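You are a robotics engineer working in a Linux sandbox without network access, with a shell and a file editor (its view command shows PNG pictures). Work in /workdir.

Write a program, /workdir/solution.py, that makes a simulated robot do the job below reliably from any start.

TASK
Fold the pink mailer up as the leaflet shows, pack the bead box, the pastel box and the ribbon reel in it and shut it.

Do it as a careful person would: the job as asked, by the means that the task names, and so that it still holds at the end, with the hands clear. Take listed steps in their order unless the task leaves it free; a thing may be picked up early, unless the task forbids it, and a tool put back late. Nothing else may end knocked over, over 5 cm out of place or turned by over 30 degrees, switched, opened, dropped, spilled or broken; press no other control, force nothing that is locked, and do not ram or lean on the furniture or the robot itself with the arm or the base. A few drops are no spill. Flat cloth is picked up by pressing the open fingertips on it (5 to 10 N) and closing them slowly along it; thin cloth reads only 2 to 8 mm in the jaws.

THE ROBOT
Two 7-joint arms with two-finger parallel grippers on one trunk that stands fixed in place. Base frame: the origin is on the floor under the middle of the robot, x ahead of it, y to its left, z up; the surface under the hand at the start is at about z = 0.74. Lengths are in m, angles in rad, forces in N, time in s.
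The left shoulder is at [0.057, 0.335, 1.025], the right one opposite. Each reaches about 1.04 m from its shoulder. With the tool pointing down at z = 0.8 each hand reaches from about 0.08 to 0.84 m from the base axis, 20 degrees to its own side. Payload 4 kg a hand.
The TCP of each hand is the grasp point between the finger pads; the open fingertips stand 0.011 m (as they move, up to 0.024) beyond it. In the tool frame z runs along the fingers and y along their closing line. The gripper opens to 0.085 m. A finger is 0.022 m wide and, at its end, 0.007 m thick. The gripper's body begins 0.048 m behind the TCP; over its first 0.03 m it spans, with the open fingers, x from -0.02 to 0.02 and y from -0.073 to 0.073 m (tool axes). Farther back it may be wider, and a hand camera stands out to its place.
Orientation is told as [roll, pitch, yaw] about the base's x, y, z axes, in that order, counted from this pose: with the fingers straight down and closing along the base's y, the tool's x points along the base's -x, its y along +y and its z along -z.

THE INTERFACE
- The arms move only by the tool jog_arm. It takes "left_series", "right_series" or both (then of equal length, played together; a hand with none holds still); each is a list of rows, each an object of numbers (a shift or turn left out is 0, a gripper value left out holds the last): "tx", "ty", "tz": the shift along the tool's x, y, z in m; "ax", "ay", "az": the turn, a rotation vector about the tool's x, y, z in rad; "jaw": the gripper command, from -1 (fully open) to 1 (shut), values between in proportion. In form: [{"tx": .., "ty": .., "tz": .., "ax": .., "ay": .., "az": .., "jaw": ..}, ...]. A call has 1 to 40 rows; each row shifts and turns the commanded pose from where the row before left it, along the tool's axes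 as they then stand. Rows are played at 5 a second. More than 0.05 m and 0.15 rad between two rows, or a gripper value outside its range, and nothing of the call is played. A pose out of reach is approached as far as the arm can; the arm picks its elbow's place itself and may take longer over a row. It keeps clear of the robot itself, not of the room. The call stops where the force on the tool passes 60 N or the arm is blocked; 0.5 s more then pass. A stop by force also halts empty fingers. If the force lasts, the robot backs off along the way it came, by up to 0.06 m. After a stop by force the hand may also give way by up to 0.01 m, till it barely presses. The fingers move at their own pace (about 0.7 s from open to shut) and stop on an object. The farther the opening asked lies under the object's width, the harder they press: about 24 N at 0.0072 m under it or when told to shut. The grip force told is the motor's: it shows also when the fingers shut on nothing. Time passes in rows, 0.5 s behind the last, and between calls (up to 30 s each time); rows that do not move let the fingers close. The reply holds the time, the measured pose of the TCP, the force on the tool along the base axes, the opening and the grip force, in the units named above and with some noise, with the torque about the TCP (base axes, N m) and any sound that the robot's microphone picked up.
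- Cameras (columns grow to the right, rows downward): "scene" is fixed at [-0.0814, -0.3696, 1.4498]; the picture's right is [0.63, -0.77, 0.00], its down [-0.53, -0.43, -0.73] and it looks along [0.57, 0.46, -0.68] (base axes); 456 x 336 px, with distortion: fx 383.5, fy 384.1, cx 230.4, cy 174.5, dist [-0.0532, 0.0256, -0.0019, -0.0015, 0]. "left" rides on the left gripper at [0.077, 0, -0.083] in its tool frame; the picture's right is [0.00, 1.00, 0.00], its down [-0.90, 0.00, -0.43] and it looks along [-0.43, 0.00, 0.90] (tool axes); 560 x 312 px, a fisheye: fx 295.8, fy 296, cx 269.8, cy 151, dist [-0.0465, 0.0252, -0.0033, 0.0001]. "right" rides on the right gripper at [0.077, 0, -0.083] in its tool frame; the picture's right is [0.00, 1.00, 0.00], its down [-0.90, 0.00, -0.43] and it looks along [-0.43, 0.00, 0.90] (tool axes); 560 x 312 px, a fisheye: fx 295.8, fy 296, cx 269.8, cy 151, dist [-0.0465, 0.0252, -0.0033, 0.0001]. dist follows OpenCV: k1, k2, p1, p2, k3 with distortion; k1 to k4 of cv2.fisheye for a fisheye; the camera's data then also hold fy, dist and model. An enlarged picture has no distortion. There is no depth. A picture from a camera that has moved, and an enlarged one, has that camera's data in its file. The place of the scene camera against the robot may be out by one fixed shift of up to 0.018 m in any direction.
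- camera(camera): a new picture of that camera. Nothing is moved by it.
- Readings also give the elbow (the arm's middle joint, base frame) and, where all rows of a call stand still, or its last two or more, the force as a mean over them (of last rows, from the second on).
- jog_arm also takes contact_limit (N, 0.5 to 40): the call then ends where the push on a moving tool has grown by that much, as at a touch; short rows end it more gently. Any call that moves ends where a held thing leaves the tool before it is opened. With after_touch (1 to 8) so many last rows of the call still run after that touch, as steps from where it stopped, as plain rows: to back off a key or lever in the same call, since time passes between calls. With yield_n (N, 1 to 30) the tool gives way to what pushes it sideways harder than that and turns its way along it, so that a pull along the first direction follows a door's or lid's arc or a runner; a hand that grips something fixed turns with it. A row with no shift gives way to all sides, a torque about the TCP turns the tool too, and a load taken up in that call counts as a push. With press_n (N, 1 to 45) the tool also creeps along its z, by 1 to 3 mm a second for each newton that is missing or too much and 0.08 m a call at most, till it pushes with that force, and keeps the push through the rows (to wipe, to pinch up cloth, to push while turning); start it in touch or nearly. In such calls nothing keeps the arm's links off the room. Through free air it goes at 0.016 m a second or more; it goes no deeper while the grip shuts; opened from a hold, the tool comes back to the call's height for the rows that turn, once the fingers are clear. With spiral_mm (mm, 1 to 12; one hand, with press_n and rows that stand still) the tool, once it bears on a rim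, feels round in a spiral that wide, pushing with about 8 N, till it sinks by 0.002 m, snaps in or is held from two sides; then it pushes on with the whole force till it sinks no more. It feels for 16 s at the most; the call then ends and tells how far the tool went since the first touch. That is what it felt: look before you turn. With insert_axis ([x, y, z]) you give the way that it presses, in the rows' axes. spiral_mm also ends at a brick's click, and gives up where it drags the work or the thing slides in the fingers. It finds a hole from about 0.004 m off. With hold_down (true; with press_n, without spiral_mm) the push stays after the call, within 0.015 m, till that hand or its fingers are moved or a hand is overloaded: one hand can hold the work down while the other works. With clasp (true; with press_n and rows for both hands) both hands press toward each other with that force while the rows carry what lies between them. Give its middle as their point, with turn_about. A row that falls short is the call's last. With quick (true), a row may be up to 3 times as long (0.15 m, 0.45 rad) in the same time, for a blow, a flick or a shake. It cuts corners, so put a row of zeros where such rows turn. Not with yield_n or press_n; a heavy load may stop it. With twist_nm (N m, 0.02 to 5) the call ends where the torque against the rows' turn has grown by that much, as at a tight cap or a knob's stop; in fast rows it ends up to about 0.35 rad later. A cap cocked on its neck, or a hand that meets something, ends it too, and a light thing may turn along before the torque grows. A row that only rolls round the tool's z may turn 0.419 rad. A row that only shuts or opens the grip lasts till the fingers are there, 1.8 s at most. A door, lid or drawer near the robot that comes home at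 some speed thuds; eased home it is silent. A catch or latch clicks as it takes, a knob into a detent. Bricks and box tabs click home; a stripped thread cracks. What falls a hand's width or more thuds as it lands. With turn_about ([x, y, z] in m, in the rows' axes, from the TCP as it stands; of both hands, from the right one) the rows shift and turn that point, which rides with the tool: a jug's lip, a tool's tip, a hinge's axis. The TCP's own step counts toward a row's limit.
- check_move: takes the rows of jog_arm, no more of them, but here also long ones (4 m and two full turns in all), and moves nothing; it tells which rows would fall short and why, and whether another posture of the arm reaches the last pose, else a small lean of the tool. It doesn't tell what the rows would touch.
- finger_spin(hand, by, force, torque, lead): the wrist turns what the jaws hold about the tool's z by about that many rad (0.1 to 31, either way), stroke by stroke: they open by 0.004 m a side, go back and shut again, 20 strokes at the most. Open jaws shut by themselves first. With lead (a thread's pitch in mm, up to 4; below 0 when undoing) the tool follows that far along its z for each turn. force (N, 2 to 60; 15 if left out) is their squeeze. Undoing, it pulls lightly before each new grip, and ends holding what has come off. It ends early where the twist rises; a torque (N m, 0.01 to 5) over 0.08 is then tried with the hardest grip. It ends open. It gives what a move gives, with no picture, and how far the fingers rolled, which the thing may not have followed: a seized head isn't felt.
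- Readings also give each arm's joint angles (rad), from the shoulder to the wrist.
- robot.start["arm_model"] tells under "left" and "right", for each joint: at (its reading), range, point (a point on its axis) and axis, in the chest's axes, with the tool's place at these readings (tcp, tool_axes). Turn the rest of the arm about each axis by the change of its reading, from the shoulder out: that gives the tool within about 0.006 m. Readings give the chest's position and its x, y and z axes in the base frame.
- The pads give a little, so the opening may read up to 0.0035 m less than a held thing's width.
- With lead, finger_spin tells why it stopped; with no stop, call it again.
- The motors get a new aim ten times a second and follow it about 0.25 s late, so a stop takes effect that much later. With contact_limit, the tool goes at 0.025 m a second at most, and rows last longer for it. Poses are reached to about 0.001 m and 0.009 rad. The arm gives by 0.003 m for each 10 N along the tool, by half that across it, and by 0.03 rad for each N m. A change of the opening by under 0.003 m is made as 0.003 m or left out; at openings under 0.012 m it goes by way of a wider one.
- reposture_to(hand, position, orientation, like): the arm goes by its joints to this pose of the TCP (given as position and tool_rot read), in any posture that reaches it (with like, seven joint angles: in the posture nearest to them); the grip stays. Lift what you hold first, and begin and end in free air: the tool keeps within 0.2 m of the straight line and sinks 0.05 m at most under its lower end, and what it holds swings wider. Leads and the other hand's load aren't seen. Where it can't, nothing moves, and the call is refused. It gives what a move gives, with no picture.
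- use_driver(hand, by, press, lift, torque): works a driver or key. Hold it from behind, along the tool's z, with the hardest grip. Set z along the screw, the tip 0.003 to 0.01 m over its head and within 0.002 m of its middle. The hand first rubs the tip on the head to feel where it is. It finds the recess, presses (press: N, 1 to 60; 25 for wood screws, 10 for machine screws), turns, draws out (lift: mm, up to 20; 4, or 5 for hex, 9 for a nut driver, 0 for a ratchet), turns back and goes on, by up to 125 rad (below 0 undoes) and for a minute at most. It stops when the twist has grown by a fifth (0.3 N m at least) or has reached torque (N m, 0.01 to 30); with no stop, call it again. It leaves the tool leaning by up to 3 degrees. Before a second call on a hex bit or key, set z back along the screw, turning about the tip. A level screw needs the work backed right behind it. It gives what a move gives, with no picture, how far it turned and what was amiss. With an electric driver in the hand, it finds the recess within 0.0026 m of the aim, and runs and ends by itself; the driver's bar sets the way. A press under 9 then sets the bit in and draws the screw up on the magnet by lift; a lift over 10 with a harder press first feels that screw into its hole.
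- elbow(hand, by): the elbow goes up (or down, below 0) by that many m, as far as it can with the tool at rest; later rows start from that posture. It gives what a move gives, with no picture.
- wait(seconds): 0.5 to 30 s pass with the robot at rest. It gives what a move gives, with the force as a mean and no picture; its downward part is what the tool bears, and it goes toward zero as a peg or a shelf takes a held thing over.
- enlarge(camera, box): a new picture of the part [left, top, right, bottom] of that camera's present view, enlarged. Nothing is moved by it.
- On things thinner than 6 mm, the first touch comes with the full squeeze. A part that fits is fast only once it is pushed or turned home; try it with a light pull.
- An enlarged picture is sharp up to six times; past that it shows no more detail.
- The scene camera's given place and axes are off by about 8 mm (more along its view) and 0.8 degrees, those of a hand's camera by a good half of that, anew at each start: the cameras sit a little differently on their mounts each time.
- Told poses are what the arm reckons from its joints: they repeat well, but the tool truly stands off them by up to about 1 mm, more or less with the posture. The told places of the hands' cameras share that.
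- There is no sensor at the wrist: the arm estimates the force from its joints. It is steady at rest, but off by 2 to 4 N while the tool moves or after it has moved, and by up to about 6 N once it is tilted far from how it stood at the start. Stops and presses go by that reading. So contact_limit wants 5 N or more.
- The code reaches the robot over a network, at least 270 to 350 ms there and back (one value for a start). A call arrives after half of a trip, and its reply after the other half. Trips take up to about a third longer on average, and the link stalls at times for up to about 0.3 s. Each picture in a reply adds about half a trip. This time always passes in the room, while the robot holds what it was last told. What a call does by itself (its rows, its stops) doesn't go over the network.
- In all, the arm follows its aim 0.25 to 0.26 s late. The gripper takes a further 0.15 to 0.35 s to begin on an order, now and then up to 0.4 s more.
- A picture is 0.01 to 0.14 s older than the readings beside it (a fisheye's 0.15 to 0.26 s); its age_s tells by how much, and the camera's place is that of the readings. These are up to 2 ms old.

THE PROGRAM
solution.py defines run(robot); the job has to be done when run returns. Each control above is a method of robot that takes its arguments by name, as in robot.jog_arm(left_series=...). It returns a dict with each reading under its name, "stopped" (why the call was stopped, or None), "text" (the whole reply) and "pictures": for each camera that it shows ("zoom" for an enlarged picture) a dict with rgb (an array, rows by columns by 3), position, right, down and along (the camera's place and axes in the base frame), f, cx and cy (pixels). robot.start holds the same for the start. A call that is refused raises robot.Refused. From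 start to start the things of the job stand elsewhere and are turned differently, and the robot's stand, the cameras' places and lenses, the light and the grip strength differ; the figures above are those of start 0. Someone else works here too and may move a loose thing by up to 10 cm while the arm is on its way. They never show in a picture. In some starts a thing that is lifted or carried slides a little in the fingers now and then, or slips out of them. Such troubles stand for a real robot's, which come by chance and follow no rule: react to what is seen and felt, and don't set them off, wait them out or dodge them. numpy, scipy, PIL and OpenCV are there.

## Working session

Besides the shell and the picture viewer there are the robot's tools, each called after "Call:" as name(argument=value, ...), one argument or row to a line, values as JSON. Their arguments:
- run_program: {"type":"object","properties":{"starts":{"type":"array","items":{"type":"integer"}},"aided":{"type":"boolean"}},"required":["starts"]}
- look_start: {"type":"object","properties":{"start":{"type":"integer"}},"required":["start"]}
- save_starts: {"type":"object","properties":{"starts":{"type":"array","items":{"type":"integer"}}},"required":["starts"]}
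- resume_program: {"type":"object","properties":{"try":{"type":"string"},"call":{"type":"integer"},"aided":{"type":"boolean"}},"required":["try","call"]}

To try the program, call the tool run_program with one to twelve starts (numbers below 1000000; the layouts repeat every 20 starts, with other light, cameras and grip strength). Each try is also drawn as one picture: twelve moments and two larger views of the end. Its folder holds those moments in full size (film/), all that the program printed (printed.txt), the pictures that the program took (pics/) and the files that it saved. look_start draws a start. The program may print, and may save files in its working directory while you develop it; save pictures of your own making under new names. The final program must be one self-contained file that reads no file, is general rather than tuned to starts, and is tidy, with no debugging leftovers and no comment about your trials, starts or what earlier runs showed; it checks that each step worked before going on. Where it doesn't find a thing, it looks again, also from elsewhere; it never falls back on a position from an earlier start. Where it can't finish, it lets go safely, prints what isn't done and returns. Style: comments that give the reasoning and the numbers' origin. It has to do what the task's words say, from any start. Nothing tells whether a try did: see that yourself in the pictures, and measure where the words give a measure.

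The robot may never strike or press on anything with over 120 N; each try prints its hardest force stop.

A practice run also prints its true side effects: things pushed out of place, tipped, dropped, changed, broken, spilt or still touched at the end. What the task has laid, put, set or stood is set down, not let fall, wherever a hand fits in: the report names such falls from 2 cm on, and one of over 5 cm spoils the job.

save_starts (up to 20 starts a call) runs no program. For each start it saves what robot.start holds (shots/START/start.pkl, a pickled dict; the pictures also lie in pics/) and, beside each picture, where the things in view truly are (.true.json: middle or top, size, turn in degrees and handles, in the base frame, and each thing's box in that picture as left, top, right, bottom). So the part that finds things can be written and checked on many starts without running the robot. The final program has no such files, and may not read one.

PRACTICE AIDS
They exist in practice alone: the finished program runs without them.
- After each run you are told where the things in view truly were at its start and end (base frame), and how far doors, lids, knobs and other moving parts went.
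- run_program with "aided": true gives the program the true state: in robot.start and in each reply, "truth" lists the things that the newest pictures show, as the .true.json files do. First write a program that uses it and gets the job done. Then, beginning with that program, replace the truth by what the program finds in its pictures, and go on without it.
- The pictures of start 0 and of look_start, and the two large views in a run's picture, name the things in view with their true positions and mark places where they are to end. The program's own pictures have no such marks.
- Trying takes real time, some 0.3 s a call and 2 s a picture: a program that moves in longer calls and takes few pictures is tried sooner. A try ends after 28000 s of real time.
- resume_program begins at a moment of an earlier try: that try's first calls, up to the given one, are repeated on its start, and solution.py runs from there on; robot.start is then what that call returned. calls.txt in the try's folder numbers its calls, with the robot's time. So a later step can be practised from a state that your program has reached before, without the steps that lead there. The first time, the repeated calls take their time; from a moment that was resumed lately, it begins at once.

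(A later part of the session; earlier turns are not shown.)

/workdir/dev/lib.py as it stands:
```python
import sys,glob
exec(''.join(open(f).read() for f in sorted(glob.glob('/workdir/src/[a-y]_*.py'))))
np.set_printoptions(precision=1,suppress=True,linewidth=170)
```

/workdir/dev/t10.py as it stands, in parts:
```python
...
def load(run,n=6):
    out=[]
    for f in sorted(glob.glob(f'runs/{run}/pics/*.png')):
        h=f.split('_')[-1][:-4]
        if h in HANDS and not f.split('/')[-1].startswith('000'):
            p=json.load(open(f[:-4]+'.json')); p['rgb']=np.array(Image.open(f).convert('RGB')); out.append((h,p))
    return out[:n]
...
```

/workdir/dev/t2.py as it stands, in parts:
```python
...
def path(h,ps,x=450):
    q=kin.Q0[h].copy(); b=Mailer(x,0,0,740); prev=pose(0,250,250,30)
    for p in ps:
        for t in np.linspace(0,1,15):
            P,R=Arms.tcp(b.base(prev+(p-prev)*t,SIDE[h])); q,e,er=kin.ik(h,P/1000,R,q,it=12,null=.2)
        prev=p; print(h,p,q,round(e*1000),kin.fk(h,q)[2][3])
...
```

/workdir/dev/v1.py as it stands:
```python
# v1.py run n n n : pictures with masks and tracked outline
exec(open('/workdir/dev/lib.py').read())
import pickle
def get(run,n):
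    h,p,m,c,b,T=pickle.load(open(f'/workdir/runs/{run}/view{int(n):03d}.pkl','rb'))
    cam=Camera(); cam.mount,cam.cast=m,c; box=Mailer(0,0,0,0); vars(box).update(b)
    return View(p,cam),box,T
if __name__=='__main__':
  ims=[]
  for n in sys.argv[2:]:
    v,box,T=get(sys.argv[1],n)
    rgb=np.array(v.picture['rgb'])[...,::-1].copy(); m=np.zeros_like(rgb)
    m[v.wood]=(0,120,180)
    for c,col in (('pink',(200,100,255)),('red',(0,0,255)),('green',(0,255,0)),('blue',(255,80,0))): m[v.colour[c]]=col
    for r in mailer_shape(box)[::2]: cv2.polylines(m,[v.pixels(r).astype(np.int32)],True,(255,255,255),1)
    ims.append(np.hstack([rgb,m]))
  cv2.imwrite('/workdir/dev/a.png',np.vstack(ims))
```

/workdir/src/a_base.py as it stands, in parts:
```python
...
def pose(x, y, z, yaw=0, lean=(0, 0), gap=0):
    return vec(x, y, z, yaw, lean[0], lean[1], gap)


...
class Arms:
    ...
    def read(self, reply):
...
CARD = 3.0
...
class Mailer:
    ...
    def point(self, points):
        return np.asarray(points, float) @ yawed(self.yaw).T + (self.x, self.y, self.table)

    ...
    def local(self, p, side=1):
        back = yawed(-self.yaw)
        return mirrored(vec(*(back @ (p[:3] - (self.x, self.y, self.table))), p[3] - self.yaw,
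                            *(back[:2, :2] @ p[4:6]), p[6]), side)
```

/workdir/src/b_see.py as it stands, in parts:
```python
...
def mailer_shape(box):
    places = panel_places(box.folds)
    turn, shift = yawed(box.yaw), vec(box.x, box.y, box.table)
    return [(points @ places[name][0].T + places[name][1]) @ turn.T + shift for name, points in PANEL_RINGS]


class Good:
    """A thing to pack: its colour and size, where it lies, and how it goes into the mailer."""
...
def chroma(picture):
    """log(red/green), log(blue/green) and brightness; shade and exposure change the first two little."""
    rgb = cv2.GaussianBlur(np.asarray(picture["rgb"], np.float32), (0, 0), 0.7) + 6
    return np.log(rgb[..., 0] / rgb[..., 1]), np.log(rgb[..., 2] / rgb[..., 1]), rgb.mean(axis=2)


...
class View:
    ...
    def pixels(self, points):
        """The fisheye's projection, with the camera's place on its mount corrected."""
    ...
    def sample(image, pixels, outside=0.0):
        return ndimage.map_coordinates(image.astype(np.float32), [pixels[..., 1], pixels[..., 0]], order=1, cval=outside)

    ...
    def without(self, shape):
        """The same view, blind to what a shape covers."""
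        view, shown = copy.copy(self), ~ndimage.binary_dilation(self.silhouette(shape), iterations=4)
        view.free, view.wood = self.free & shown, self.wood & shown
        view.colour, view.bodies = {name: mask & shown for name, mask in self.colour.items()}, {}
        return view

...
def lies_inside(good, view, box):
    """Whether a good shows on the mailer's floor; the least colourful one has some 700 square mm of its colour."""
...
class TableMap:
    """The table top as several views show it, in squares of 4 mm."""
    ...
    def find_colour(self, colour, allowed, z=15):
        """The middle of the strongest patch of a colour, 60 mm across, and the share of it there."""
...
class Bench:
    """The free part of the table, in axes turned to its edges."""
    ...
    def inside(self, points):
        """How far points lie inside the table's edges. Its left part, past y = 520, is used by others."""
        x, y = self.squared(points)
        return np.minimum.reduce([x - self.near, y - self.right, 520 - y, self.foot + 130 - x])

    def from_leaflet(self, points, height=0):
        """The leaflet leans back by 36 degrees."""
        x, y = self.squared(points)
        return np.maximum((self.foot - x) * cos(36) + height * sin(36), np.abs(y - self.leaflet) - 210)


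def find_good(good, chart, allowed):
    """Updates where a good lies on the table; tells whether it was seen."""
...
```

```bash
cd /workdir; for s in 7 3 18; do echo == $s; cut -c1-210 runs/036_start$s/notes.txt | grep -v -E 'bite|lift braced|lifted|lowered|under t|#[0-9]+ 95|#[0-9]+ 100|eased' | tail -48; done
```

```text
== 7
#123 ears t=299.9 fL 0,1,-0 fR -1,-1,-1 | M 523,22,1 y-1 t0 | BW80 LBE84 RBE80 RFE85
#128 look [522.9  22.   -0.8] misfit 0.009 t=None fL -2,0,0 fR -1,1,1 | M 523,22,0 y-1 t0 | BW80 FW82 LBE84 RBE80 RFE85 || F84 B80 LFE88 LBE91 RFE81 RBE87
#133 upright t=331.8 fL -2,0,-1 fR -1,-2,0 | M 524,22,1 y-1 t0 | BW87 LBE84 RBE80 RFE85
#149 shut gap 9.2 t=361.9 fL -2,2,3 fR 0,1,-4 | M 524,21,3 y-1 t1 | BW85 LBE84 RIW111 RWT69
#154 pressed t=373.6 fL -0,1,-0 fR -1,1,3 | M 523,23,1 y-1 t0 | BW85 LBE84 RIW107 RWT70
#158 look [522.7  22.4  -0.6] misfit 0.004 t=None fL -1,0,-0 fR -1,2,1 | M 523,22,0 y-1 t0 | BW85 LBE84 RIW107 RWT70 || F89 B85 LFE87 LBE93 RFE81 RBE83
#163 upright t=399.5 fL 0,1,0 fR -3,-2,0 | M 523,22,1 y-1 t0 | BW91 LBE83 RIW107 RWT70
#174 shut gap 9.2 t=417.8 fL -1,2,2 fR 0,-0,-4 | M 524,22,2 y0 t1 | BW91 LBE83 RIW111 RWT69
#179 pressed t=429.6 fL -1,0,-0 fR 0,-0,2 | M 523,23,1 y0 t0 | BW91 LBE83 RIW106 RWT70
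#183 look [522.   22.3  -0.4] misfit 0.005 t=None fL 0,1,1 fR 3,-1,-0 | M 524,22,0 y-1 t0 | BW90 LBE83 RIW105 RWT70 || F89 B90 LFE87 LBE94 RFE81 RBE81
#188 upright t=455.7 fL -1,1,-0 fR -2,-2,0 | M 523,22,1 y0 t0 | BW87 LBE83 RIW65 ROW50 RWT52
#199 shut gap 9.2 t=473.9 fL -0,-0,2 fR 1,1,-5 | M 523,21,4 y0 t1 | BW83 LBE83 RIW110 RWT70
#204 pressed t=485.4 fL 0,2,-2 fR 0,0,2 | M 522,23,1 y0 t0 | BW83 LBE83 RIW99 RWT80
#208 look [522.3  23.7  -0.2] misfit 0.004 t=None fL -1,1,-1 fR -1,0,0 | M 522,23,0 y0 t0 | BW88 LBE83 RIW99 RWT80 || LFE87 LBE96
#210 look [523.5  22.5  -0.1] misfit 0.002 t=None fL -0,0,0 fR 0,1,1 | M 522,23,0 y0 t0 | BW88 LBE83 RIW99 RWT80 || LFE86 LBE97
#228 shut gap 9.2 t=539.5 fL -1,0,-3 fR -0,1,4 | M 522,23,2 y0 t1 | BW88 LIW110 LWT70 RIW99 RWT80
#233 pressed t=550.7 fL -0,1,3 fR 0,-1,-2 | M 522,22,1 y-1 t0 | BW88 LWT85 RIW99 RWT80
#237 look [524.7  22.8  -0.2] misfit 0.002 t=None fL -1,0,-0 fR -1,2,1 | M 522,23,0 y0 t0 | BW89 LWT85 RIW99 RWT80 || 
#240 bead box at [ 466.7 -296.8] yaw -13 fit 0.99 t=None fL -1,0,-0 fR -0,0,2 | M 522,23,0 y0 t0 | BW89 LWT85 RIW99 RWT80 || true [ 467. -297.  749.] 166.0
#243 gripped 32.8 t=570.8 fL -0,1,1 fR 0,0,1 | M 522,23,0 y0 t0 | BW89 LWT85 RIW99 RWT80
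#243 trouble: the bead box is not square between the fingers t=570.8 fL -0,1,1 fR 0,0,1 | M 522,23,0 y0 t0 | BW89 LWT85 RIW99 RWT80
#248 look [525.1  23.2  -0.3] misfit 0.002 t=None fL -1,-1,0 fR 2,0,2 | M 522,23,0 y0 t0 | BW89 LWT85 RIW99 RWT80 || 
#251 bead box at [ 564.9 -292. ] yaw -9 fit 0.99 t=None fL -1,-0,0 fR 1,0,1 | M 522,23,0 y0 t0 | BW89 LWT85 RIW99 RWT80 || true [ 565. -292.  749.] 171.0
#254 bead box at [ 566.1 -291.9] yaw -9 fit 0.97 t=None fL -1,-0,0 fR -1,0,2 | M 522,23,0 y0 t0 | BW89 LWT85 RIW99 RWT80 || true [ 565. -292.  749.] 171.0
#257 gripped 56.1 t=600.6 fL -1,0,0 fR 1,2,1 | M 522,23,0 y0 t0 | BW89 LWT85 RIW99 RWT80
#260 set down 1.4 t=606.3 fL -1,-0,0 fR -0,2,2 | M 522,23,0 y0 t0 | BW89 LWT85 RIW99 RWT80
#266 bead box at [ 532.9 -304. ] yaw 51 fit 0.97 t=None fL -1,-1,-0 fR -0,1,2 | M 522,23,0 y0 t0 | BW89 LWT85 RIW99 RWT80 || true [ 532. -303.  749.] -129.0
#269 gripped 42.0 t=623.1 fL 0,-2,0 fR 1,1,2 | M 522,23,0 y0 t0 | BW89 LWT85 RIW99 RWT80
#272 set down 0.5 t=635.1 fL 0,-1,2 fR -1,-3,1 | M 523,24,0 y0 t0 | BW89 LWT85 RIW99 RWT80
#276 look [525.6  22.6  -0.2] misfit 0.002 t=None fL 0,-1,2 fR -1,0,1 | M 523,23,0 y0 t0 | BW89 LWT85 RIW99 RWT80 || 
#279 ribbon reel at [ 592.2 -239.8] yaw 0 fit 0.90 t=None fL -0,0,2 fR -0,2,1 | M 523,23,0 y0 t0 | BW89 LWT85 RIW99 RWT80 || true [ 592. -240.  749.] 47.0
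#282 gripped 49.6 t=653.0 fL -0,0,2 fR 2,0,-0 | M 523,23,0 y0 t0 | BW89 LWT85 RIW99 RWT80
#285 set down 1.0 t=662.4 fL 0,0,1 fR 0,1,1 | M 523,24,0 y0 t0 | BW89 LWT85 RIW99 RWT80
#289 look [526.4  22.4  -0.2] misfit 0.000 t=None fL 1,0,0 fR 1,-0,0 | M 523,24,0 y0 t0 | BW89 LWT85 RIW99 RWT80 || 
#291 look [524.2  23.6  -0.1] misfit 0.000 t=None fL -1,1,-1 fR 1,0,1 | M 523,24,0 y0 t0 | BW89 LWT85 RIW99 RWT80 || 
#294 pastel box at [650.3 254.7] yaw 116 fit 0.99 t=None fL 0,-0,1 fR 1,0,3 | M 523,24,0 y0 t0 | BW89 LWT85 RIW99 RWT80 || true [650. 257. 748.] -154.0
#297 gripped 69.9 t=685.6 fL 0,0,-0 fR 1,1,2 | M 523,24,0 y0 t0 | BW89 LWT85 RIW99 RWT80
#300 set down 2.4 t=697.5 fL -2,1,1 fR 1,1,2 | M 523,24,0 y0 t0 | BW89 LWT85 RIW99 RWT80
#305 look [523.7  23.7  -0.1] misfit 0.000 t=None fL -1,1,-1 fR 2,-0,2 | M 523,24,0 y0 t0 | BW89 LWT85 RIW99 RWT80 || 
#356 trouble: a pose is out of reach t=810.0 fL -1,0,-0 fR 2,2,1 | M 523,24,0 y0 t0 | BW89 LWT85 RIW99 RWT80
#362 look [524.4  23.7  -0. ] misfit 0.001 t=None fL 0,1,-1 fR 1,1,0 | M 523,24,0 y0 t0 | BW89 LWT85 RIW99 RWT80 || 
#434 trouble: the pastel box was not found t=None fL 0,0,0 fR 0,-0,1 | M 523,24,0 y0 t0 | BW89 LWT85 RIW99 RWT80
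#439 look [524.   23.6  -0.1] misfit 0.002 t=None fL -0,2,0 fR -1,0,2 | M 523,24,0 y0 t0 | BW89 LWT85 RIW99 RWT80 || 
#520 trouble: the pastel box was not found t=None fL -1,0,-1 fR 0,1,1 | M 523,24,0 y0 t0 | BW89 LWT85 RIW99 RWT80
#525 look [523.5  23.6  -0. ] misfit 0.002 t=None fL -1,1,-0 fR 0,2,3 | M 523,24,0 y0 t0 | BW89 LWT85 RIW99 RWT80 || 
#595 trouble: a pose is out of reach t=1282.5 fL 0,-1,-1 fR 0,2,3 | M 523,24,0 y0 t0 | BW89 LWT85 RIW99 RWT80
#601 look [523.8  23.8  -0.1] misfit 0.002 t=None fL -0,1,-0 fR -1,1,2 | M 523,24,0 y0 t0 | BW89 LWT85 RIW99 RWT80 || 
#601 at trouble t=None fL -0,1,-0 fR -1,1,2 | M 523,24,0 y0 t0 | BW89 LWT85 RIW99 RWT80
== 3
#141 shut gap 9.5 t=363.4 fL 0,-3,7 fR 1,0,-5 | M 456,-2,3 y-1 t1 | BW86 LBE81 LFE84 RIW110 RWT70
#146 pressed t=375.9 fL 1,-1,1 fR -0,-0,2 | M 454,0,1 y-1 t0 | BW86 LBE81 LFE84
#150 look [455.3   1.1  -0.8] misfit 0.068 t=None fL 0,-1,1 fR -0,0,1 | M 454,0,0 y-1 t0 | BW88 LBE81 LFE84 || LFE81 LBE85
#153 look [455.3  -0.2  -0.6] misfit 0.028 t=None fL 1,-2,1 fR 0,0,2 | M 454,0,0 y-1 t0 | BW88 LBE81 LFE84 || LFE80 LBE85
#171 shut gap 9.1 t=434.9 fL -0,-4,-2 fR 0,3,4 | M 457,1,4 y0 t2 | BW88 LIW109 LWT71
#176 pressed t=446.7 fL 0,-1,4 fR -0,1,1 | M 455,-1,1 y0 t0 | BW88 LIW96 LWT84
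#180 look [457.8  -0.3  -0.4] misfit 0.030 t=None fL -1,-1,1 fR -0,0,-1 | M 455,0,0 y0 t0 | BW89 LIW96 LWT84 || 
#183 bead box at [ 427.9 -340.1] yaw 53 fit 0.99 t=None fL 0,-1,1 fR 1,-1,1 | M 455,0,0 y0 t0 | BW89 LIW96 LWT84 || true [ 429. -339.  749.] -127.0
#186 gripped 42.0 t=469.7 fL 0,-0,2 fR -0,-0,2 | M 455,0,0 y0 t0 | BW89 LIW96 LWT84
#189 set down 0.9 t=481.8 fL -0,-1,1 fR 1,-0,2 | M 460,4,0 y4 t0 | BW89 LIW96 LWT84
#193 look [463.    3.9   4.3] misfit 0.027 t=None fL 0,-1,1 fR -1,-1,-0 | M 460,4,0 y4 t0 | BW89 LIW96 LWT84 || 
#259 trouble: the bead box was not found t=612.1 fL 1,-1,2 fR -0,-0,-1 | M 460,4,0 y4 t0 | BW89 LIW96 LWT84
#262 look [462.8   3.9   4.1] misfit 0.031 t=None fL 1,-1,2 fR -1,1,-0 | M 460,4,0 y4 t0 | BW89 LIW96 LWT84 || 
#328 trouble: the bead box was not found t=740.1 fL 0,-2,1 fR 0,-0,0 | M 460,4,0 y4 t0 | BW89 LIW96 LWT84
#331 look [462.7   4.1   4.1] misfit 0.027 t=None fL 1,-0,2 fR -0,1,-0 | M 460,4,0 y4 t0 | BW89 LIW96 LWT84 || 
#397 trouble: the bead box was not found t=869.8 fL 0,-0,2 fR -0,0,1 | M 460,4,0 y4 t0 | BW89 LIW96 LWT84
#400 look [462.1   4.4   4.1] misfit 0.029 t=None fL 0,-1,1 fR 0,0,-0 | M 460,4,0 y4 t0 | BW89 LIW96 LWT84 || 
#466 trouble: the bead box was not found t=998.5 fL 1,-1,2 fR -0,2,0 | M 460,4,0 y4 t0 | BW89 LIW96 LWT84
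#469 look [462.1   4.    4. ] misfit 0.028 t=None fL 1,-0,1 fR -0,-1,-1 | M 460,4,0 y4 t0 | BW89 LIW96 LWT84 || 
#472 ribbon reel at [ 540.8 -253.4] yaw 0 fit 0.97 t=None fL -1,-1,1 fR -1,0,2 | M 460,4,0 y4 t0 | BW89 LIW96 LWT84 || true [ 540. -253.  749.] -97.0
#475 gripped 49.7 t=1017.9 fL -0,-2,0 fR 1,0,-1 | M 460,4,0 y4 t0 | BW89 LIW96 LWT84
#478 set down 1.1 t=1027.5 fL -1,-1,2 fR -1,-0,1 | M 460,4,0 y4 t0 | BW89 LIW96 LWT84
#482 look [462.    3.7   4.1] misfit 0.026 t=None fL -1,-0,1 fR -0,1,0 | M 461,4,0 y4 t0 | BW89 LIW96 LWT84 || 
#484 look [462.5   5.8   4.1] misfit 0.079 t=None fL 0,-0,1 fR -1,-0,1 | M 461,4,0 y4 t0 | BW89 LIW96 LWT84 || 
#487 pastel box at [528.9 283.6] yaw 33 fit 0.97 t=None fL 1,-1,2 fR 1,-0,1 | M 461,4,0 y4 t0 | BW89 LIW96 LWT84 || true [528. 283. 748.] 124.0
#490 gripped 70.0 t=1049.6 fL 0,-1,2 fR 1,0,1 | M 461,4,0 y4 t0 | BW89 LIW96 LWT84
#493 set down 2.3 t=1059.2 fL 0,-0,3 fR -1,0,1 | M 461,4,0 y4 t0 | BW89 LIW96 LWT84
#497 look [462.5   5.6   4.1] misfit 0.093 t=None fL 0,-1,1 fR -1,-0,1 | M 461,4,0 y4 t0 | BW89 LIW96 LWT84 || 
#499 look [462.7   3.9   4.1] misfit 0.030 t=None fL 1,-0,1 fR -0,-1,1 | M 461,4,0 y4 t0 | BW89 LIW96 LWT84 || 
#503 tuck gripped 3.2 t=1087.3 fL 1,-2,-0 fR -0,0,1 | M 463,4,1 y4 t0 | BW90 LIW96 LWT84
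#509 wing in t=1114.2 fL -0,0,1 fR 2,-1,2 | M 465,3,1 y4 t0 | BW90 LIW96 LLW153 LWT84 LID-3 TF54
#513 look [465.5   4.1   4.5] misfit 0.012 t=None fL 2,-2,0 fR 0,1,-0 | M 463,4,0 y4 t0 | BW89 LIW96 LWT84 TF54 || T56 LW90
#515 look [466.    5.5   4.5] misfit 0.038 t=None fL 0,0,1 fR -0,2,1 | M 463,4,0 y4 t0 | BW89 LIW96 LWT84 TF54 || T62 LW90
#521 look [453.2   1.3   0.2] misfit 0.006 t=None fL 0,-0,1 fR 1,0,1 | M 451,0,0 y0 t0 | BW89 LIW96 LLW84 LWT84 TF54 || T63 LW87
#526 wing in t=1161.5 fL 0,0,1 fR -2,-1,2 | M 455,1,1 y1 t0 | BW89 LIW95 LLW84 LWT84 LID-3 RLW154 TF54
#530 look [456.8   0.8  -0.1] misfit 0.010 t=None fL -0,0,2 fR 1,0,-0 | M 454,0,0 y0 t0 | BW89 LIW95 LLW84 LWT84 TF54 || T54 LW86 RW90
#534 lid 36 t=1184.4 fL -14,10,16 fR 28,-13,30 | M 418,-3,0 y-19 t0 | BW91 LLW78 LID18 TF54
#538 vee 35 t=1197.8 fL 1,-1,-1 fR -2,-0,12 | M 432,7,0 y-20 t0 | BW91 LLW82 LID25 TF138
#539 vee 18 t=1200.1 fL 1,-1,-1 fR 0,0,5 | M 434,3,0 y-18 t0 | BW91 LWT95 LID37 TF137
#540 down t=1203.6 fL 1,-0,-1 fR -3,-1,26 | M 435,2,1 y-17 t0 | BW91 LWT95 LID60 TF117
#545 look [440.3 -22.2  -3.9] misfit 0.002 t=None fL -0,-0,1 fR 1,0,1 | M 440,-24,0 y-3 t0 | BW90 LID35 TF77 || LID36 T71
#549 lid 36 t=1231.4 fL -1,2,15 fR 1,1,3 | M 440,-24,0 y-3 t0 | BW91 LLW96 LID51 TF77
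#553 vee 35 t=1245.2 fL 1,-1,-1 fR -1,2,3 | M 442,-25,0 y-4 t0 | BW91 LID52 TF115
#554 vee 18 t=1247.3 fL 1,-2,-0 fR -1,-1,4 | M 442,-25,0 y-4 t0 | BW91 LID67 TF115
#555 down t=1250.6 fL 0,-1,0 fR 1,1,6 | M 440,-25,0 y-4 t0 | BW91 LID86 TF94
#560 look [442.2 -23.3  -3.7] misfit 0.000 t=None fL 0,-1,1 fR 1,0,1 | M 440,-25,0 y-4 t0 | BW91 LID86 TF94 || LID86
#563 lid pressed 63.3 t=1273.1 fL 1,0,6 fR 0,0,1 | M 440,-25,0 y-4 t0 | BW91 LID91 TF89
#566 look [442.1 -23.1  -3.7] misfit 0.000 t=None fL 0,-1,2 fR -1,1,-0 | M 440,-25,0 y-4 t0 | BW91 LID91 TF89 || LID86
== 18
#124 pressed t=329.2 fL -1,1,-2 fR -2,-0,1 | M 475,-1,1 y0 t0 | BW86 LBE83 LFE84
#128 look [475.3  -1.8   0.1] misfit 0.006 t=None fL 0,0,0 fR -0,-0,-2 | M 475,-1,0 y0 t0 | BW88 LBE83 LFE84 || LFE86 LBE90
#130 look [475.6  -1.5  -0.1] misfit 0.005 t=None fL -1,0,1 fR -2,-2,0 | M 475,-1,0 y0 t0 | BW88 LBE83 LFE84 || LFE86 LBE92
#148 shut gap 9.9 t=383.4 fL 0,-1,-1 fR -0,2,2 | M 476,1,4 y0 t2 | BW88 LIW110 LWT69
#153 pressed t=395.0 fL -1,2,2 fR 1,-0,1 | M 475,-3,1 y0 t0 | BW88 LIW96 LWT84
#157 look [476.3  -2.8  -0.3] misfit 0.007 t=None fL -0,1,0 fR -0,0,0 | M 475,-2,0 y0 t0 | BW89 LIW95 LWT84 || 
#160 bead box at [ 585.  -259.6] yaw 125 fit 0.99 t=None fL -0,1,0 fR -2,-0,0 | M 475,-2,0 y0 t0 | BW89 LIW95 LWT84 || true [ 585. -259.  749.] 125.0
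#163 gripped 41.9 t=420.4 fL -0,0,0 fR -1,-0,-1 | M 475,-2,0 y0 t0 | BW89 LIW95 LWT84
#167 set down 1.8 t=436.7 fL -0,2,0 fR -0,0,1 | M 475,-2,0 y0 t0 | BW89 LIW95 LWT84
#171 look [476.9  -2.2  -0.2] misfit 0.006 t=None fL -0,2,0 fR -2,0,-1 | M 475,-2,0 y0 t0 | BW89 LIW95 LWT84 || 
#174 ribbon reel at [ 720.7 -138.7] yaw 0 fit 0.86 t=None fL -0,2,-0 fR -1,0,0 | M 475,-2,0 y0 t0 | BW89 LIW95 LWT84 || true [ 721. -139.  749.] -65.0
#177 gripped 50.2 t=456.4 fL 0,2,-0 fR -0,-1,1 | M 475,-2,0 y0 t0 | BW89 LIW95 LWT84
#180 set down 1.6 t=467.2 fL 0,2,-0 fR -3,-1,2 | M 475,-2,0 y0 t0 | BW89 LIW95 LWT84
#184 look [477.3  -2.2  -0.1] misfit 0.000 t=None fL 0,2,-1 fR -3,-2,1 | M 475,-2,0 y0 t0 | BW89 LIW95 LWT84 || 
#186 look [477.1  -2.7  -0.1] misfit 0.000 t=None fL 0,1,-0 fR -1,-1,-1 | M 475,-2,0 y0 t0 | BW89 LIW95 LWT84 || 
#189 pastel box at [711.8 324.8] yaw 141 fit 0.96 t=None fL -2,1,-1 fR -2,0,-1 | M 475,-2,0 y0 t0 | BW89 LIW95 LWT84 || true [711. 324. 748.] -129.0
#192 gripped 70.0 t=493.7 fL 0,1,0 fR -2,-0,-1 | M 475,-2,0 y0 t0 | BW89 LIW95 LWT84
#196 set down 3.4 t=509.4 fL -0,1,1 fR -2,-0,-1 | M 475,-2,0 y0 t0 | BW89 LIW95 LWT84
#201 look [477.4  -2.6  -0.1] misfit 0.002 t=None fL -0,0,0 fR -2,0,-1 | M 475,-2,0 y0 t0 | BW89 LIW95 LWT84 || 
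#280 trouble: the pastel box was not found t=None fL -0,1,0 fR -1,-1,2 | M 475,-2,0 y0 t0 | BW89 LIW95 LWT84
#285 look [477.6  -2.4  -0.1] misfit 0.002 t=None fL -0,1,-0 fR -2,-1,1 | M 475,-2,0 y0 t0 | BW89 LIW95 LWT84 || 
#362 trouble: the pastel box was not found t=None fL -1,2,0 fR -1,0,-1 | M 475,-2,0 y0 t0 | BW89 LIW95 LWT84
#367 look [477.6  -2.3  -0.1] misfit 0.002 t=None fL -0,2,-1 fR -1,0,-1 | M 475,-2,0 y0 t0 | BW89 LIW95 LWT84 || 
#369 look [477.5  -2.4  -0.2] misfit 0.002 t=None fL -1,1,1 fR -1,-0,-1 | M 475,-2,0 y0 t0 | BW89 LIW95 LWT84 || 
#373 tuck gripped 2.6 t=893.6 fL -0,0,1 fR -0,0,-1 | M 478,-2,1 y0 t0 | BW90 LIW95 LWT84
#379 wing in t=920.4 fL -2,3,0 fR 2,-1,-1 | M 479,-4,1 y-1 t0 | BW90 LIW95 LLW153 LWT84 LID-3 TF54
#383 look [480.7  -2.6  -0. ] misfit 0.004 t=None fL -2,1,0 fR -3,-1,-0 | M 478,-2,0 y0 t0 | BW89 LIW95 LWT84 TF54 || T51 LW90
#385 look [480.6  -2.3  -0. ] misfit 0.001 t=None fL 0,1,0 fR -2,1,-0 | M 478,-2,0 y0 t0 | BW89 LIW95 LWT84 TF54 || T50 LW90
#391 look [465.7   0.2  -0.1] misfit 0.002 t=None fL -1,0,-0 fR -1,-0,-1 | M 464,1,0 y0 t0 | BW89 LIW95 LWT84 TF54 || T51 LW89
#396 wing in t=969.3 fL 1,2,0 fR -1,-0,-0 | M 467,2,1 y1 t0 | BW89 LIW95 LWT84 LID-3 RLW154 TF54
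#400 look [467.8  -0.3  -0.4] misfit 0.002 t=None fL -0,1,-0 fR -2,1,-1 | M 466,1,0 y0 t0 | BW89 LIW95 LWT84 TF54 || T51 LW88 RW91
#404 lid 36 t=992.3 fL -17,12,15 fR 25,-13,27 | M 429,-3,0 y-19 t0 | BW91 LLW80 LID18 TF54
#408 vee 35 t=1006.2 fL -2,1,1 fR -5,0,10 | M 446,12,0 y-20 t0 | BW91 LLW82 LID25 TF138
#409 vee 18 t=1008.3 fL -2,1,1 fR -4,-0,13 | M 449,7,0 y-17 t0 | BW91 LID41 TF134
#410 down t=1011.5 fL -2,1,1 fR -2,0,22 | M 447,6,0 y-16 t0 | BW91 LID60 TF117
#415 look [448.6 -17.3  -3.5] misfit 0.003 t=None fL -1,0,1 fR -2,-1,-1 | M 451,-18,0 y-3 t0 | BW91 LID35 TF77 || LID35 T69
#419 lid 36 t=1038.0 fL -4,1,15 fR -1,1,0 | M 451,-18,0 y-3 t0 | BW91 LLW98 LID52 TF77
#423 vee 35 t=1051.2 fL -1,1,-0 fR -4,1,1 | M 450,-18,0 y-3 t0 | BW91 LID53 TF111
#424 vee 18 t=1053.4 fL -1,1,0 fR -2,-2,3 | M 450,-17,0 y-3 t0 | BW91 LID66 TF113
#425 down t=1056.7 fL -2,1,-0 fR -0,-1,7 | M 446,-17,0 y-4 t0 | BW91 LID83 TF68
#430 look [443.5 -17.9  -3.6] misfit 0.002 t=None fL 0,0,-1 fR -1,-0,-1 | M 445,-17,0 y-4 t0 | BW91 LID50 TF68 || LID50 T64
#434 lid 36 t=1081.9 fL -2,5,16 fR 0,0,-1 | M 446,-19,0 y-3 t0 | BW91 LLW97 LID52 TF68
#438 vee 35 t=1095.1 fL -0,-0,0 fR -6,-1,1 | M 447,-19,0 y-3 t0 | BW90 LID60 TF105
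#439 vee 18 t=1097.2 fL 1,-0,-0 fR -5,-0,2 | M 448,-18,0 y-3 t0 | BW90 LID75 TF106
#440 down t=1100.5 fL -2,-0,0 fR -2,-1,4 | M 445,-19,0 y-3 t0 | BW91 LID88 TF91
#445 look [445.6 -19.2  -2.8] misfit 0.000 t=None fL -0,1,-1 fR -2,-0,-0 | M 445,-19,0 y-3 t0 | BW91 LID88 TF91 || LID87
#448 lid pressed 63.0 t=1122.7 fL -1,1,2 fR -2,-0,-0 | M 445,-19,0 y-3 t0 | BW91 LID91 TF88
#451 look [446.  -19.2  -2.8] misfit 0.000 t=None fL -1,1,-0 fR -2,0,0 | M 445,-19,0 y-3 t0 | BW91 LID91 TF88 || LID87
```

```bash
cd /workdir; for s in 0 12 4 14 10; do echo == $s; cut -c1-190 runs/036_start$s/notes.txt | grep -E 'trouble|lid 36|vee|down t|lid pressed|wing in|set down|far look' | tail -22; done; python3 dev/v1.py 036_start7 305; cp dev/a.png dev/b1.png; python3 dev/v1.py 036_start3 193; cp dev/a.png dev/b2.png;  python3 dev/v1.py 036_start18 201; python3 -c "
import cv2,numpy as np
cv2.imwrite('dev/a.png',np.vstack([cv2.imread('dev/'+n+'.png') for n in ('b1','b2','a')]))"
```

```text
== 0
#20 trouble: the bead box is not square between the fingers t=39.5 fL 0,1,-0 fR -1,2,2 | M 395,78,0 y17 t0 | 
#34 set down 0.7 t=66.1 fL 1,0,0 fR -2,1,1 | M 395,78,0 y17 t0 | 
#251 trouble: the right hand has lost its hold t=596.8 fL -0,0,0 fR -0,1,-0 | M 461,-3,0 y0 t0 | BW89 RWT85
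#277 set down 1.6 t=660.5 fL -0,-0,1 fR -1,2,2 | M 461,-3,0 y0 t0 | BW89 RWT85
#290 set down 1.0 t=688.0 fL 0,-1,0 fR -1,3,1 | M 461,-3,0 y0 t0 | BW89 RWT85
#306 set down 2.9 t=720.1 fL 0,1,1 fR -1,2,0 | M 462,-3,0 y0 t0 | BW89 RWT85
#323 wing in t=776.0 fL -3,2,1 fR -1,-1,-0 | M 466,-4,1 y-1 t0 | BW90 LLW153 LID-3 RWT85 TF54
#340 wing in t=825.7 fL -0,2,0 fR -4,-1,-2 | M 457,2,1 y1 t0 | BW89 LLW85 RLW152 RWT85 TF55
#348 lid 36 t=847.4 fL -6,1,16 fR 15,-6,26 | M 437,-5,1 y-9 t0 | BW91 LIW85 LLW84 LWT96 LID30 RWT85 TF55
#352 vee 35 t=860.9 fL -3,1,2 fR -0,2,7 | M 449,10,0 y-10 t0 | BW91 LIW85 LWT95 LID37 RWT85 TF130
#353 vee 18 t=863.0 fL -3,2,3 fR -2,4,8 | M 450,9,0 y-9 t0 | BW91 LIW85 LWT95 LID57 RWT85 TF130
#354 down t=866.1 fL -3,2,3 fR 0,4,4 | M 450,8,0 y-9 t0 | BW91 LIW85 LWT95 LID82 RWT85 TF70
#363 lid 36 t=891.8 fL -4,3,16 fR -0,2,0 | M 450,8,0 y-9 t0 | BW91 LWT95 LID52 RWT85 TF69
#367 vee 35 t=904.9 fL 1,2,2 fR -5,1,1 | M 453,7,1 y-9 t0 | BW90 LID60 RWT85 TF105
#368 vee 18 t=906.9 fL 2,2,2 fR -5,4,0 | M 453,8,0 y-8 t0 | BW90 LID75 RWT85 TF106
#369 down t=910.1 fL -2,3,2 fR -0,1,5 | M 450,7,0 y-8 t0 | BW91 LID90 RWT85 TF89
#377 lid pressed 64.5 t=931.9 fL 0,1,2 fR -1,1,1 | M 450,7,0 y-8 t0 | BW91 LID91 RWT85 TF89
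== 12
#24 set down 3.0 t=57.4 fL -0,-0,-0 fR -1,-1,-0 | M 457,-172,0 y10 t0 | 
#183 set down 0.4 t=452.2 fL 1,2,0 fR 0,0,2 | M 471,-9,0 y0 t0 | BW89 LWT85 RIW95 RWT84
#196 set down 2.2 t=480.8 fL -1,1,-1 fR -2,-1,2 | M 471,-9,0 y0 t0 | BW89 LWT85 RIW95 RWT84
#211 set down 2.8 t=511.3 fL 1,1,1 fR -1,-0,2 | M 471,-9,0 y0 t0 | BW89 LWT85 RIW95 RWT84
#227 wing in t=568.2 fL 2,1,-1 fR 1,-2,-0 | M 474,-10,1 y-1 t0 | BW90 LLW153 LWT85 RIW95 RWT84 TF54
#238 wing in t=600.6 fL 2,3,-1 fR 0,-0,1 | M 477,-7,1 y1 t0 | BW89 LWT85 LID-3 RIW95 RLW153 RWT84 TF54
#246 lid 36 t=622.5 fL -15,9,16 fR 29,-14,32 | M 445,-12,0 y-14 t0 | BW91 LLW81 LID17 RIW95 RWT84 TF54
#250 vee 35 t=635.5 fL 1,1,-0 fR -5,-0,11 | M 459,5,1 y-14 t0 | BW91 LID31 RIW95 RWT84 TF134
#251 vee 18 t=637.5 fL 1,1,0 fR -2,0,11 | M 465,1,0 y-10 t0 | BW91 LID51 RIW95 RWT84 TF131
#252 down t=640.7 fL 1,2,-1 fR -2,-3,30 | M 464,0,0 y-10 t0 | BW91 LID60 RIW95 RWT84 TF105
#261 lid 36 t=665.7 fL -0,1,15 fR 2,1,3 | M 464,-16,0 y-1 t0 | BW91 LLW99 LID51 RIW95 RWT84 TF73
#265 vee 35 t=678.7 fL 4,1,-0 fR -4,-0,4 | M 467,-16,0 y-1 t0 | BW91 LID55 RIW95 RWT84 TF110
#266 vee 18 t=680.7 fL 3,1,-0 fR -1,-1,6 | M 467,-16,0 y-2 t0 | BW91 LID69 RIW95 RWT84 TF110
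#267 down t=683.9 fL 2,2,-0 fR -0,-1,6 | M 464,-16,0 y-1 t0 | BW91 LID87 RIW95 RWT84 TF92
#275 lid pressed 64.0 t=704.6 fL -1,0,3 fR 0,-1,3 | M 464,-16,0 y-1 t0 | BW91 LID91 RIW95 RWT84 TF89
== 4
#166 set down 0.5 t=408.5 fL -0,1,-0 fR 3,1,2 | M 475,0,0 y0 t0 | BW89 RWT85
#179 set down 8.0 t=437.5 fL 1,2,-1 fR 3,0,2 | M 475,0,0 y0 t0 | BW89 RWT85
#195 set down 3.0 t=469.1 fL -0,1,1 fR 2,-2,-1 | M 475,0,0 y0 t0 | BW89 RWT85
#211 wing in t=522.4 fL -2,3,1 fR 4,-2,0 | M 480,-1,1 y-1 t0 | BW90 LLW153 LID-3 RWT85 TF54
#228 wing in t=568.2 fL 1,4,1 fR 2,-1,-1 | M 467,0,1 y1 t0 | BW89 LLW85 RLW155 RWT85 TF54
#236 lid 36 t=589.3 fL -18,13,18 fR 29,-14,25 | M 427,-5,0 y-20 t0 | BW91 LLW78 LID17 RWT85 TF54
#240 vee 35 t=602.2 fL -1,2,1 fR -2,-1,13 | M 445,7,1 y-21 t0 | BW91 LLW82 LID25 RWT85 TF138
#241 vee 18 t=604.2 fL -1,2,1 fR -0,0,15 | M 451,0,0 y-15 t0 | BW91 LID45 RWT85 TF133
#242 down t=607.5 fL -1,2,1 fR -1,-3,21 | M 448,0,0 y-14 t0 | BW91 LID60 RWT85 TF116
#251 lid 36 t=634.0 fL -3,4,16 fR 3,-0,1 | M 453,-22,0 y-3 t0 | BW91 LLW98 LID52 RWT85 TF75
#255 vee 35 t=646.9 fL 0,2,1 fR -0,-1,3 | M 455,-22,0 y-3 t0 | BW91 LID54 RWT85 TF108
#256 vee 18 t=649.0 fL -0,2,2 fR 1,1,5 | M 455,-22,0 y-3 t0 | BW91 LID69 RWT85 TF111
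#257 down t=652.2 fL -1,2,1 fR 3,-2,6 | M 452,-21,0 y-3 t0 | BW91 LID89 RWT85 TF90
#265 lid pressed 63.1 t=673.4 fL 1,-0,5 fR 2,-0,-1 | M 452,-21,0 y-3 t0 | BW91 LID91 RWT85 TF88
== 14
#23 set down 2.6 t=56.0 fL 1,1,2 fR -0,-1,-0 | M 405,-157,0 y14 t0 | 
#189 set down 1.7 t=473.9 fL 2,-0,-1 fR -0,-0,1 | M 456,-1,0 y0 t0 | BW89 LWT85 RWT85
#202 set down 1.6 t=503.8 fL 2,0,-2 fR -1,-2,-0 | M 456,-1,0 y0 t0 | BW89 LWT85 RWT85
#218 set down 2.7 t=536.0 fL 1,-1,1 fR -1,0,-0 | M 456,-1,0 y0 t0 | BW89 LWT85 RWT85
#234 wing in t=593.3 fL 3,0,-1 fR 1,-2,-0 | M 460,-3,1 y-1 t0 | BW90 LLW152 LWT85 LID-3 RWT85 TF56
#245 wing in t=625.7 fL 3,1,-0 fR -2,-4,-2 | M 463,0,1 y1 t0 | BW89 LLW84 LWT85 LID-3 RLW152 RWT85 TF55
#253 lid 36 t=647.2 fL -17,10,17 fR 26,-16,27 | M 425,-4,0 y-19 t0 | BW91 LLW78 LID18 RWT85 TF55
#257 vee 35 t=661.9 fL 1,-3,1 fR -5,-1,12 | M 445,12,0 y-19 t0 | BW91 LLW84 LID29 RWT85 TF136
#258 vee 18 t=664.5 fL 1,-3,2 fR -2,1,15 | M 446,10,1 y-17 t0 | BW91 LWT95 LID41 RWT85 TF135
#259 down t=667.7 fL 1,-3,1 fR -2,-4,21 | M 446,7,0 y-15 t0 | BW91 LID61 RWT85 TF116
#268 lid 36 t=692.4 fL -2,1,16 fR 1,0,-1 | M 447,-12,0 y-5 t0 | BW91 LLW96 LID51 RWT85 TF77
#272 vee 35 t=705.6 fL 1,-3,-0 fR -2,0,3 | M 451,-12,0 y-5 t0 | BW91 LID54 RWT85 TF109
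#273 vee 18 t=707.7 fL 0,-2,-0 fR -0,-1,2 | M 451,-12,0 y-5 t0 | BW91 LID68 RWT85 TF112
#274 down t=710.9 fL -0,-2,-0 fR 2,-1,8 | M 447,-12,0 y-5 t0 | BW91 LID83 RWT85 TF68
#283 lid 36 t=735.7 fL -1,-1,16 fR 0,-2,-1 | M 446,-14,0 y-5 t0 | BW91 LLW95 LID52 RWT85 TF68
#287 vee 35 t=748.7 fL 4,-3,0 fR -6,-0,4 | M 449,-14,1 y-6 t0 | BW90 LID61 RWT85 TF106
#288 vee 18 t=750.8 fL 4,-4,0 fR -3,-1,2 | M 450,-14,0 y-6 t0 | BW90 LID76 RWT85 TF108
#289 down t=754.0 fL 1,-3,0 fR 1,0,4 | M 447,-14,0 y-6 t0 | BW91 LID88 RWT85 TF91
#297 lid pressed 63.1 t=774.1 fL 1,0,1 fR -1,0,-1 | M 447,-14,0 y-6 t0 | BW91 LID91 RWT85 TF88
== 10
#24 set down 2.8 t=44.6 fL -0,-0,0 fR -0,-1,0 | M 412,11,0 y-51 t0 | 
#189 set down 0.9 t=477.0 fL 0,0,-2 fR -2,-2,2 | M 455,22,0 y1 t0 | BW89 LWT85 RWT85
#203 set down 1.1 t=507.4 fL 0,-1,-2 fR -2,-1,1 | M 455,22,0 y1 t0 | BW89 LWT85 RWT85
#218 set down 2.6 t=542.0 fL 0,1,-0 fR 2,-0,1 | M 455,23,0 y1 t0 | BW89 LWT85 RWT85
#234 wing in t=598.2 fL -1,0,-2 fR 0,-2,-0 | M 459,22,1 y0 t0 | BW90 LLW156 LWT85 LID-3 RWT85 TF54
#245 wing in t=631.8 fL 2,-0,-2 fR -2,-1,0 | M 461,24,1 y2 t0 | BW89 LLW85 LWT85 LID-3 RLW156 RWT85 TF55
#253 lid 36 t=653.7 fL -16,10,15 fR 28,-13,31 | M 430,19,0 y-14 t0 | BW91 LLW80 LID17 RWT85 TF55
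#257 vee 35 t=666.7 fL 2,-1,-3 fR -0,-0,10 | M 445,39,0 y-15 t0 | BW91 LLW84 LID29 RWT85 TF135
#258 vee 18 t=668.8 fL 2,-1,-2 fR -2,1,15 | M 445,37,1 y-13 t0 | BW91 LWT95 LID41 RWT85 TF134
#259 down t=672.0 fL 2,-1,-2 fR -2,-1,20 | M 443,36,0 y-12 t0 | BW91 LWT95 LID59 RWT85 TF118
#268 lid 36 t=697.0 fL -1,1,15 fR 2,0,0 | M 447,14,0 y-2 t0 | BW91 LIW85 LLW98 LID51 RWT85 TF75
#272 vee 35 t=710.2 fL 4,-2,-2 fR -4,-0,2 | M 449,14,0 y-2 t0 | BW91 LIW85 LID54 RWT85 TF112
#273 vee 18 t=712.2 fL 3,-2,-2 fR -1,-1,2 | M 449,14,0 y-2 t0 | BW91 LIW85 LID68 RWT85 TF113
#274 down t=715.6 fL 3,-2,-2 fR -0,-2,5 | M 447,15,0 y-2 t0 | BW91 LID86 RWT85 TF94
#282 lid pressed 63.5 t=737.5 fL -0,-0,0 fR -1,-1,-1 | M 447,15,0 y-2 t0 | BW91 LID90 RWT85 TF89
```

View /workdir/dev/a.png

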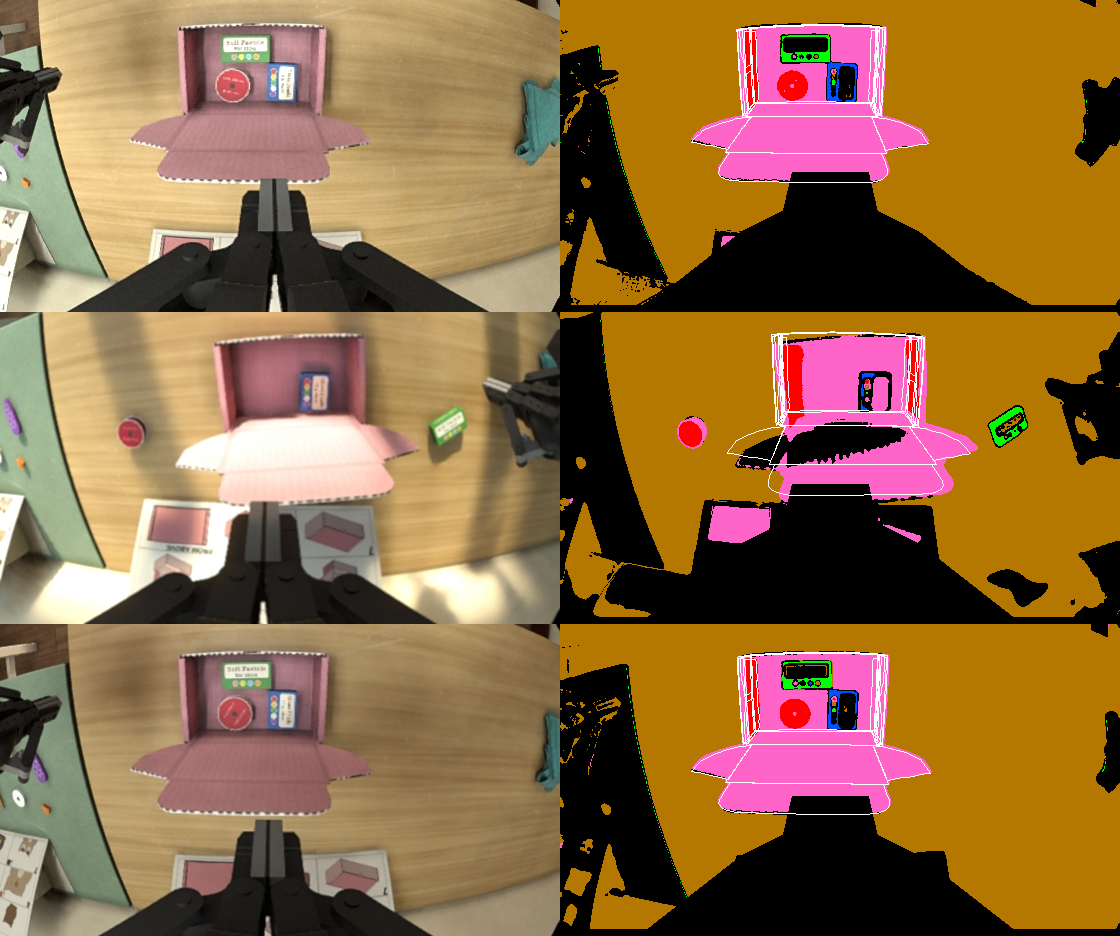

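```bash
cd /workdir; cat dev/lib.py; cat > dev/t11.py <<'E'
# t11.py run view state : goods found on the table / inside
exec(open('/workdir/dev/v1.py').read().split("if __name__")[0])
run=sys.argv[1]
for n in sys.argv[2:]:
    v,box,T=get(run,n)
    S=pickle.load(open(f'/workdir/runs/{run}/state{int(n):03d}.pkl','rb'))
    bench=Bench(**S['bench']); print(S['bench'])
    vars(box).update(S['box'])
    chart=TableMap([v.without(mailer_shape(box))],box.table)
    allowed=(bench.inside(chart.points)>-10)&(bench.from_leaflet(chart.points)>0)
    for g in [Good("bead box","blue",56,42,(24,42)),Good("ribbon reel","red",50,50,(27,-29),round_=True),Good("pastel box","green",40,70,(-28,-10))]:
        print(g.name, chart.find_colour(g.colour,allowed), find_good(g,chart,allowed), g.place, getattr(g,'fit',None), lies_inside(g,v,box))
E
python3 dev/t11.py 036_start7 305; python3 dev/t11.py 036_start18 201 367; python3 dev/t11.py 036_start3 193 469
```

```text
import sys,glob
exec(''.join(open(f).read() for f in sorted(glob.glob('/workdir/src/[a-y]_*.py'))))
np.set_printoptions(precision=1,suppress=True,linewidth=170)
{'yaw': np.float64(0.0), 'near': np.float64(346.0), 'right': np.float64(-378.0), 'foot': np.float64(846.0), 'leaflet': np.float64(24.0)}
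bead box (array([518.,  -2.]), np.float32(0.0)) False None None True
ribbon reel (array([518.,  -2.]), np.float32(0.0)) False None None True
pastel box (array([ 665.5, -372. ]), np.float32(0.036735184)) True [ 658.6 -392.4] 0.6509863429438544 True
{'yaw': np.float64(0.0), 'near': np.float64(298.0), 'right': np.float64(-330.0), 'foot': np.float64(782.0), 'leaflet': np.float64(48.0)}
bead box (array([518.,  -2.]), np.float32(0.0)) False None None True
ribbon reel (array([518.,  -2.]), np.float32(0.0)) False None None True
pastel box (array([ 834. , -323.9]), np.float32(0.023307106)) True [ 820.2 -354.8] 1.0 True
{'yaw': np.float64(0.0), 'near': np.float64(298.0), 'right': np.float64(-330.0), 'foot': np.float64(782.0), 'leaflet': np.float64(48.0)}
bead box (array([518.,  -2.]), np.float32(0.0)) False None None True
ribbon reel (array([518.,  -2.]), np.float32(0.0)) False None None True
pastel box (array([ 768. , -322.9]), np.float32(0.019210368)) False None None True
{'yaw': np.float64(0.0), 'near': np.float64(198.0), 'right': np.float64(-430.0), 'foot': np.float64(682.0), 'leaflet': np.float64(-60.0)}
bead box (array([518.,  -2.]), np.float32(0.0)) False None None False
ribbon reel (array([ 541.6, -253.7]), np.float32(0.4382881)) True [ 541.  -252.8] 0.8936708860759494 False
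pastel box (array([528.8, 276.5]), np.float32(0.39295053)) True [530.1 283.1] 0.9818548387096774 False
{'yaw': np.float64(0.0), 'near': np.float64(198.0), 'right': np.float64(-430.0), 'foot': np.float64(682.0), 'leaflet': np.float64(-60.0)}
bead box (array([518.,  -2.]), np.float32(0.0)) False None None True
ribbon reel (array([ 540.5, -253.4]), np.float32(0.43428686)) True [ 540.2 -252.4] 0.9002557544757033 False
pastel box (array([528. , 275.4]), np.float32(0.40025872)) True [529.  282.7] 0.9881539980256664 False
```

```bash
cd /workdir; cat > dev/t12.py <<'E'
exec(open('/workdir/dev/v1.py').read().split("if __name__")[0])
import os
import matplotlib
E
python3 -c "import matplotlib; print(matplotlib.__version__)"; cat > dev/t12.py <<'E'
exec(open('/workdir/dev/v1.py').read().split("if __name__")[0])
import os
rows=[]
for run in sorted(glob.glob('/workdir/runs/03[56]_start*')):
    run=os.path.basename(run)
    last=None
    for f in sorted(glob.glob(f'/workdir/runs/{run}/state*.pkl')):
        n=f[-7:-4]
        S=pickle.load(open(f,'rb'))
        if min(S['clicks'].values())<2 or S['box']['folds'].get('lid',0)>10 or S['box']['folds'].get('tuck',0)>10: continue
        try: v,box,T=get(run,n)
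        except Exception as e: continue
        vars(box).update(S['box'])
        ins=[k for k in ('bead box','ribbon reel','pastel box') if k in T and np.abs(box.local(pose(*(np.array(T[k]['centre'])*1e3)))[:2]).max()<80]
        if (ins,n and v.eye[1]>0)==last: continue
        last=(ins,n and v.eye[1]>0)
        floor=np.stack(np.meshgrid(np.arange(-54,55,2),np.arange(-78,79,2),[CARD+18]),-1)
        px=v.pixels(box.point(floor))[:,:,0]
        u,w,b=[v.sample(c,px) for c in chroma(v.picture)]
        du,dv=u-np.median(u),w-np.median(w)
        print(run,n,[k[0] for k in ins],'med %.2f %.2f %3.0f'%(np.median(u),np.median(w),np.median(b)),
           'blue',[4*int(((du<-.25)&(dv>t)).sum()) for t in (.08,.15,.22)],'green',[4*int(((du<-.35)&(dv<-t)).sum()) for t in (.15,.22,.3)],'red',[4*int((du>t).sum()) for t in (.25,.3,.4)])
E
python3 dev/t12.py
```

```text
Traceback (most recent call last):
  File "<string>", line 1, in <module>
    import matplotlib; print(matplotlib.__version__)
    ^^^^^^^^^^^^^^^^^
ModuleNotFoundError: No module named 'matplotlib'
Traceback (most recent call last):
  File "/workdir/dev/t12.py", line 10, in <module>
    if min(S['clicks'].values())<2 or S['box']['folds'].get('lid',0)>10 or S['box']['folds'].get('tuck',0)>10: continue
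           ~^^^^^^^^^^
KeyError: 'clicks'
```

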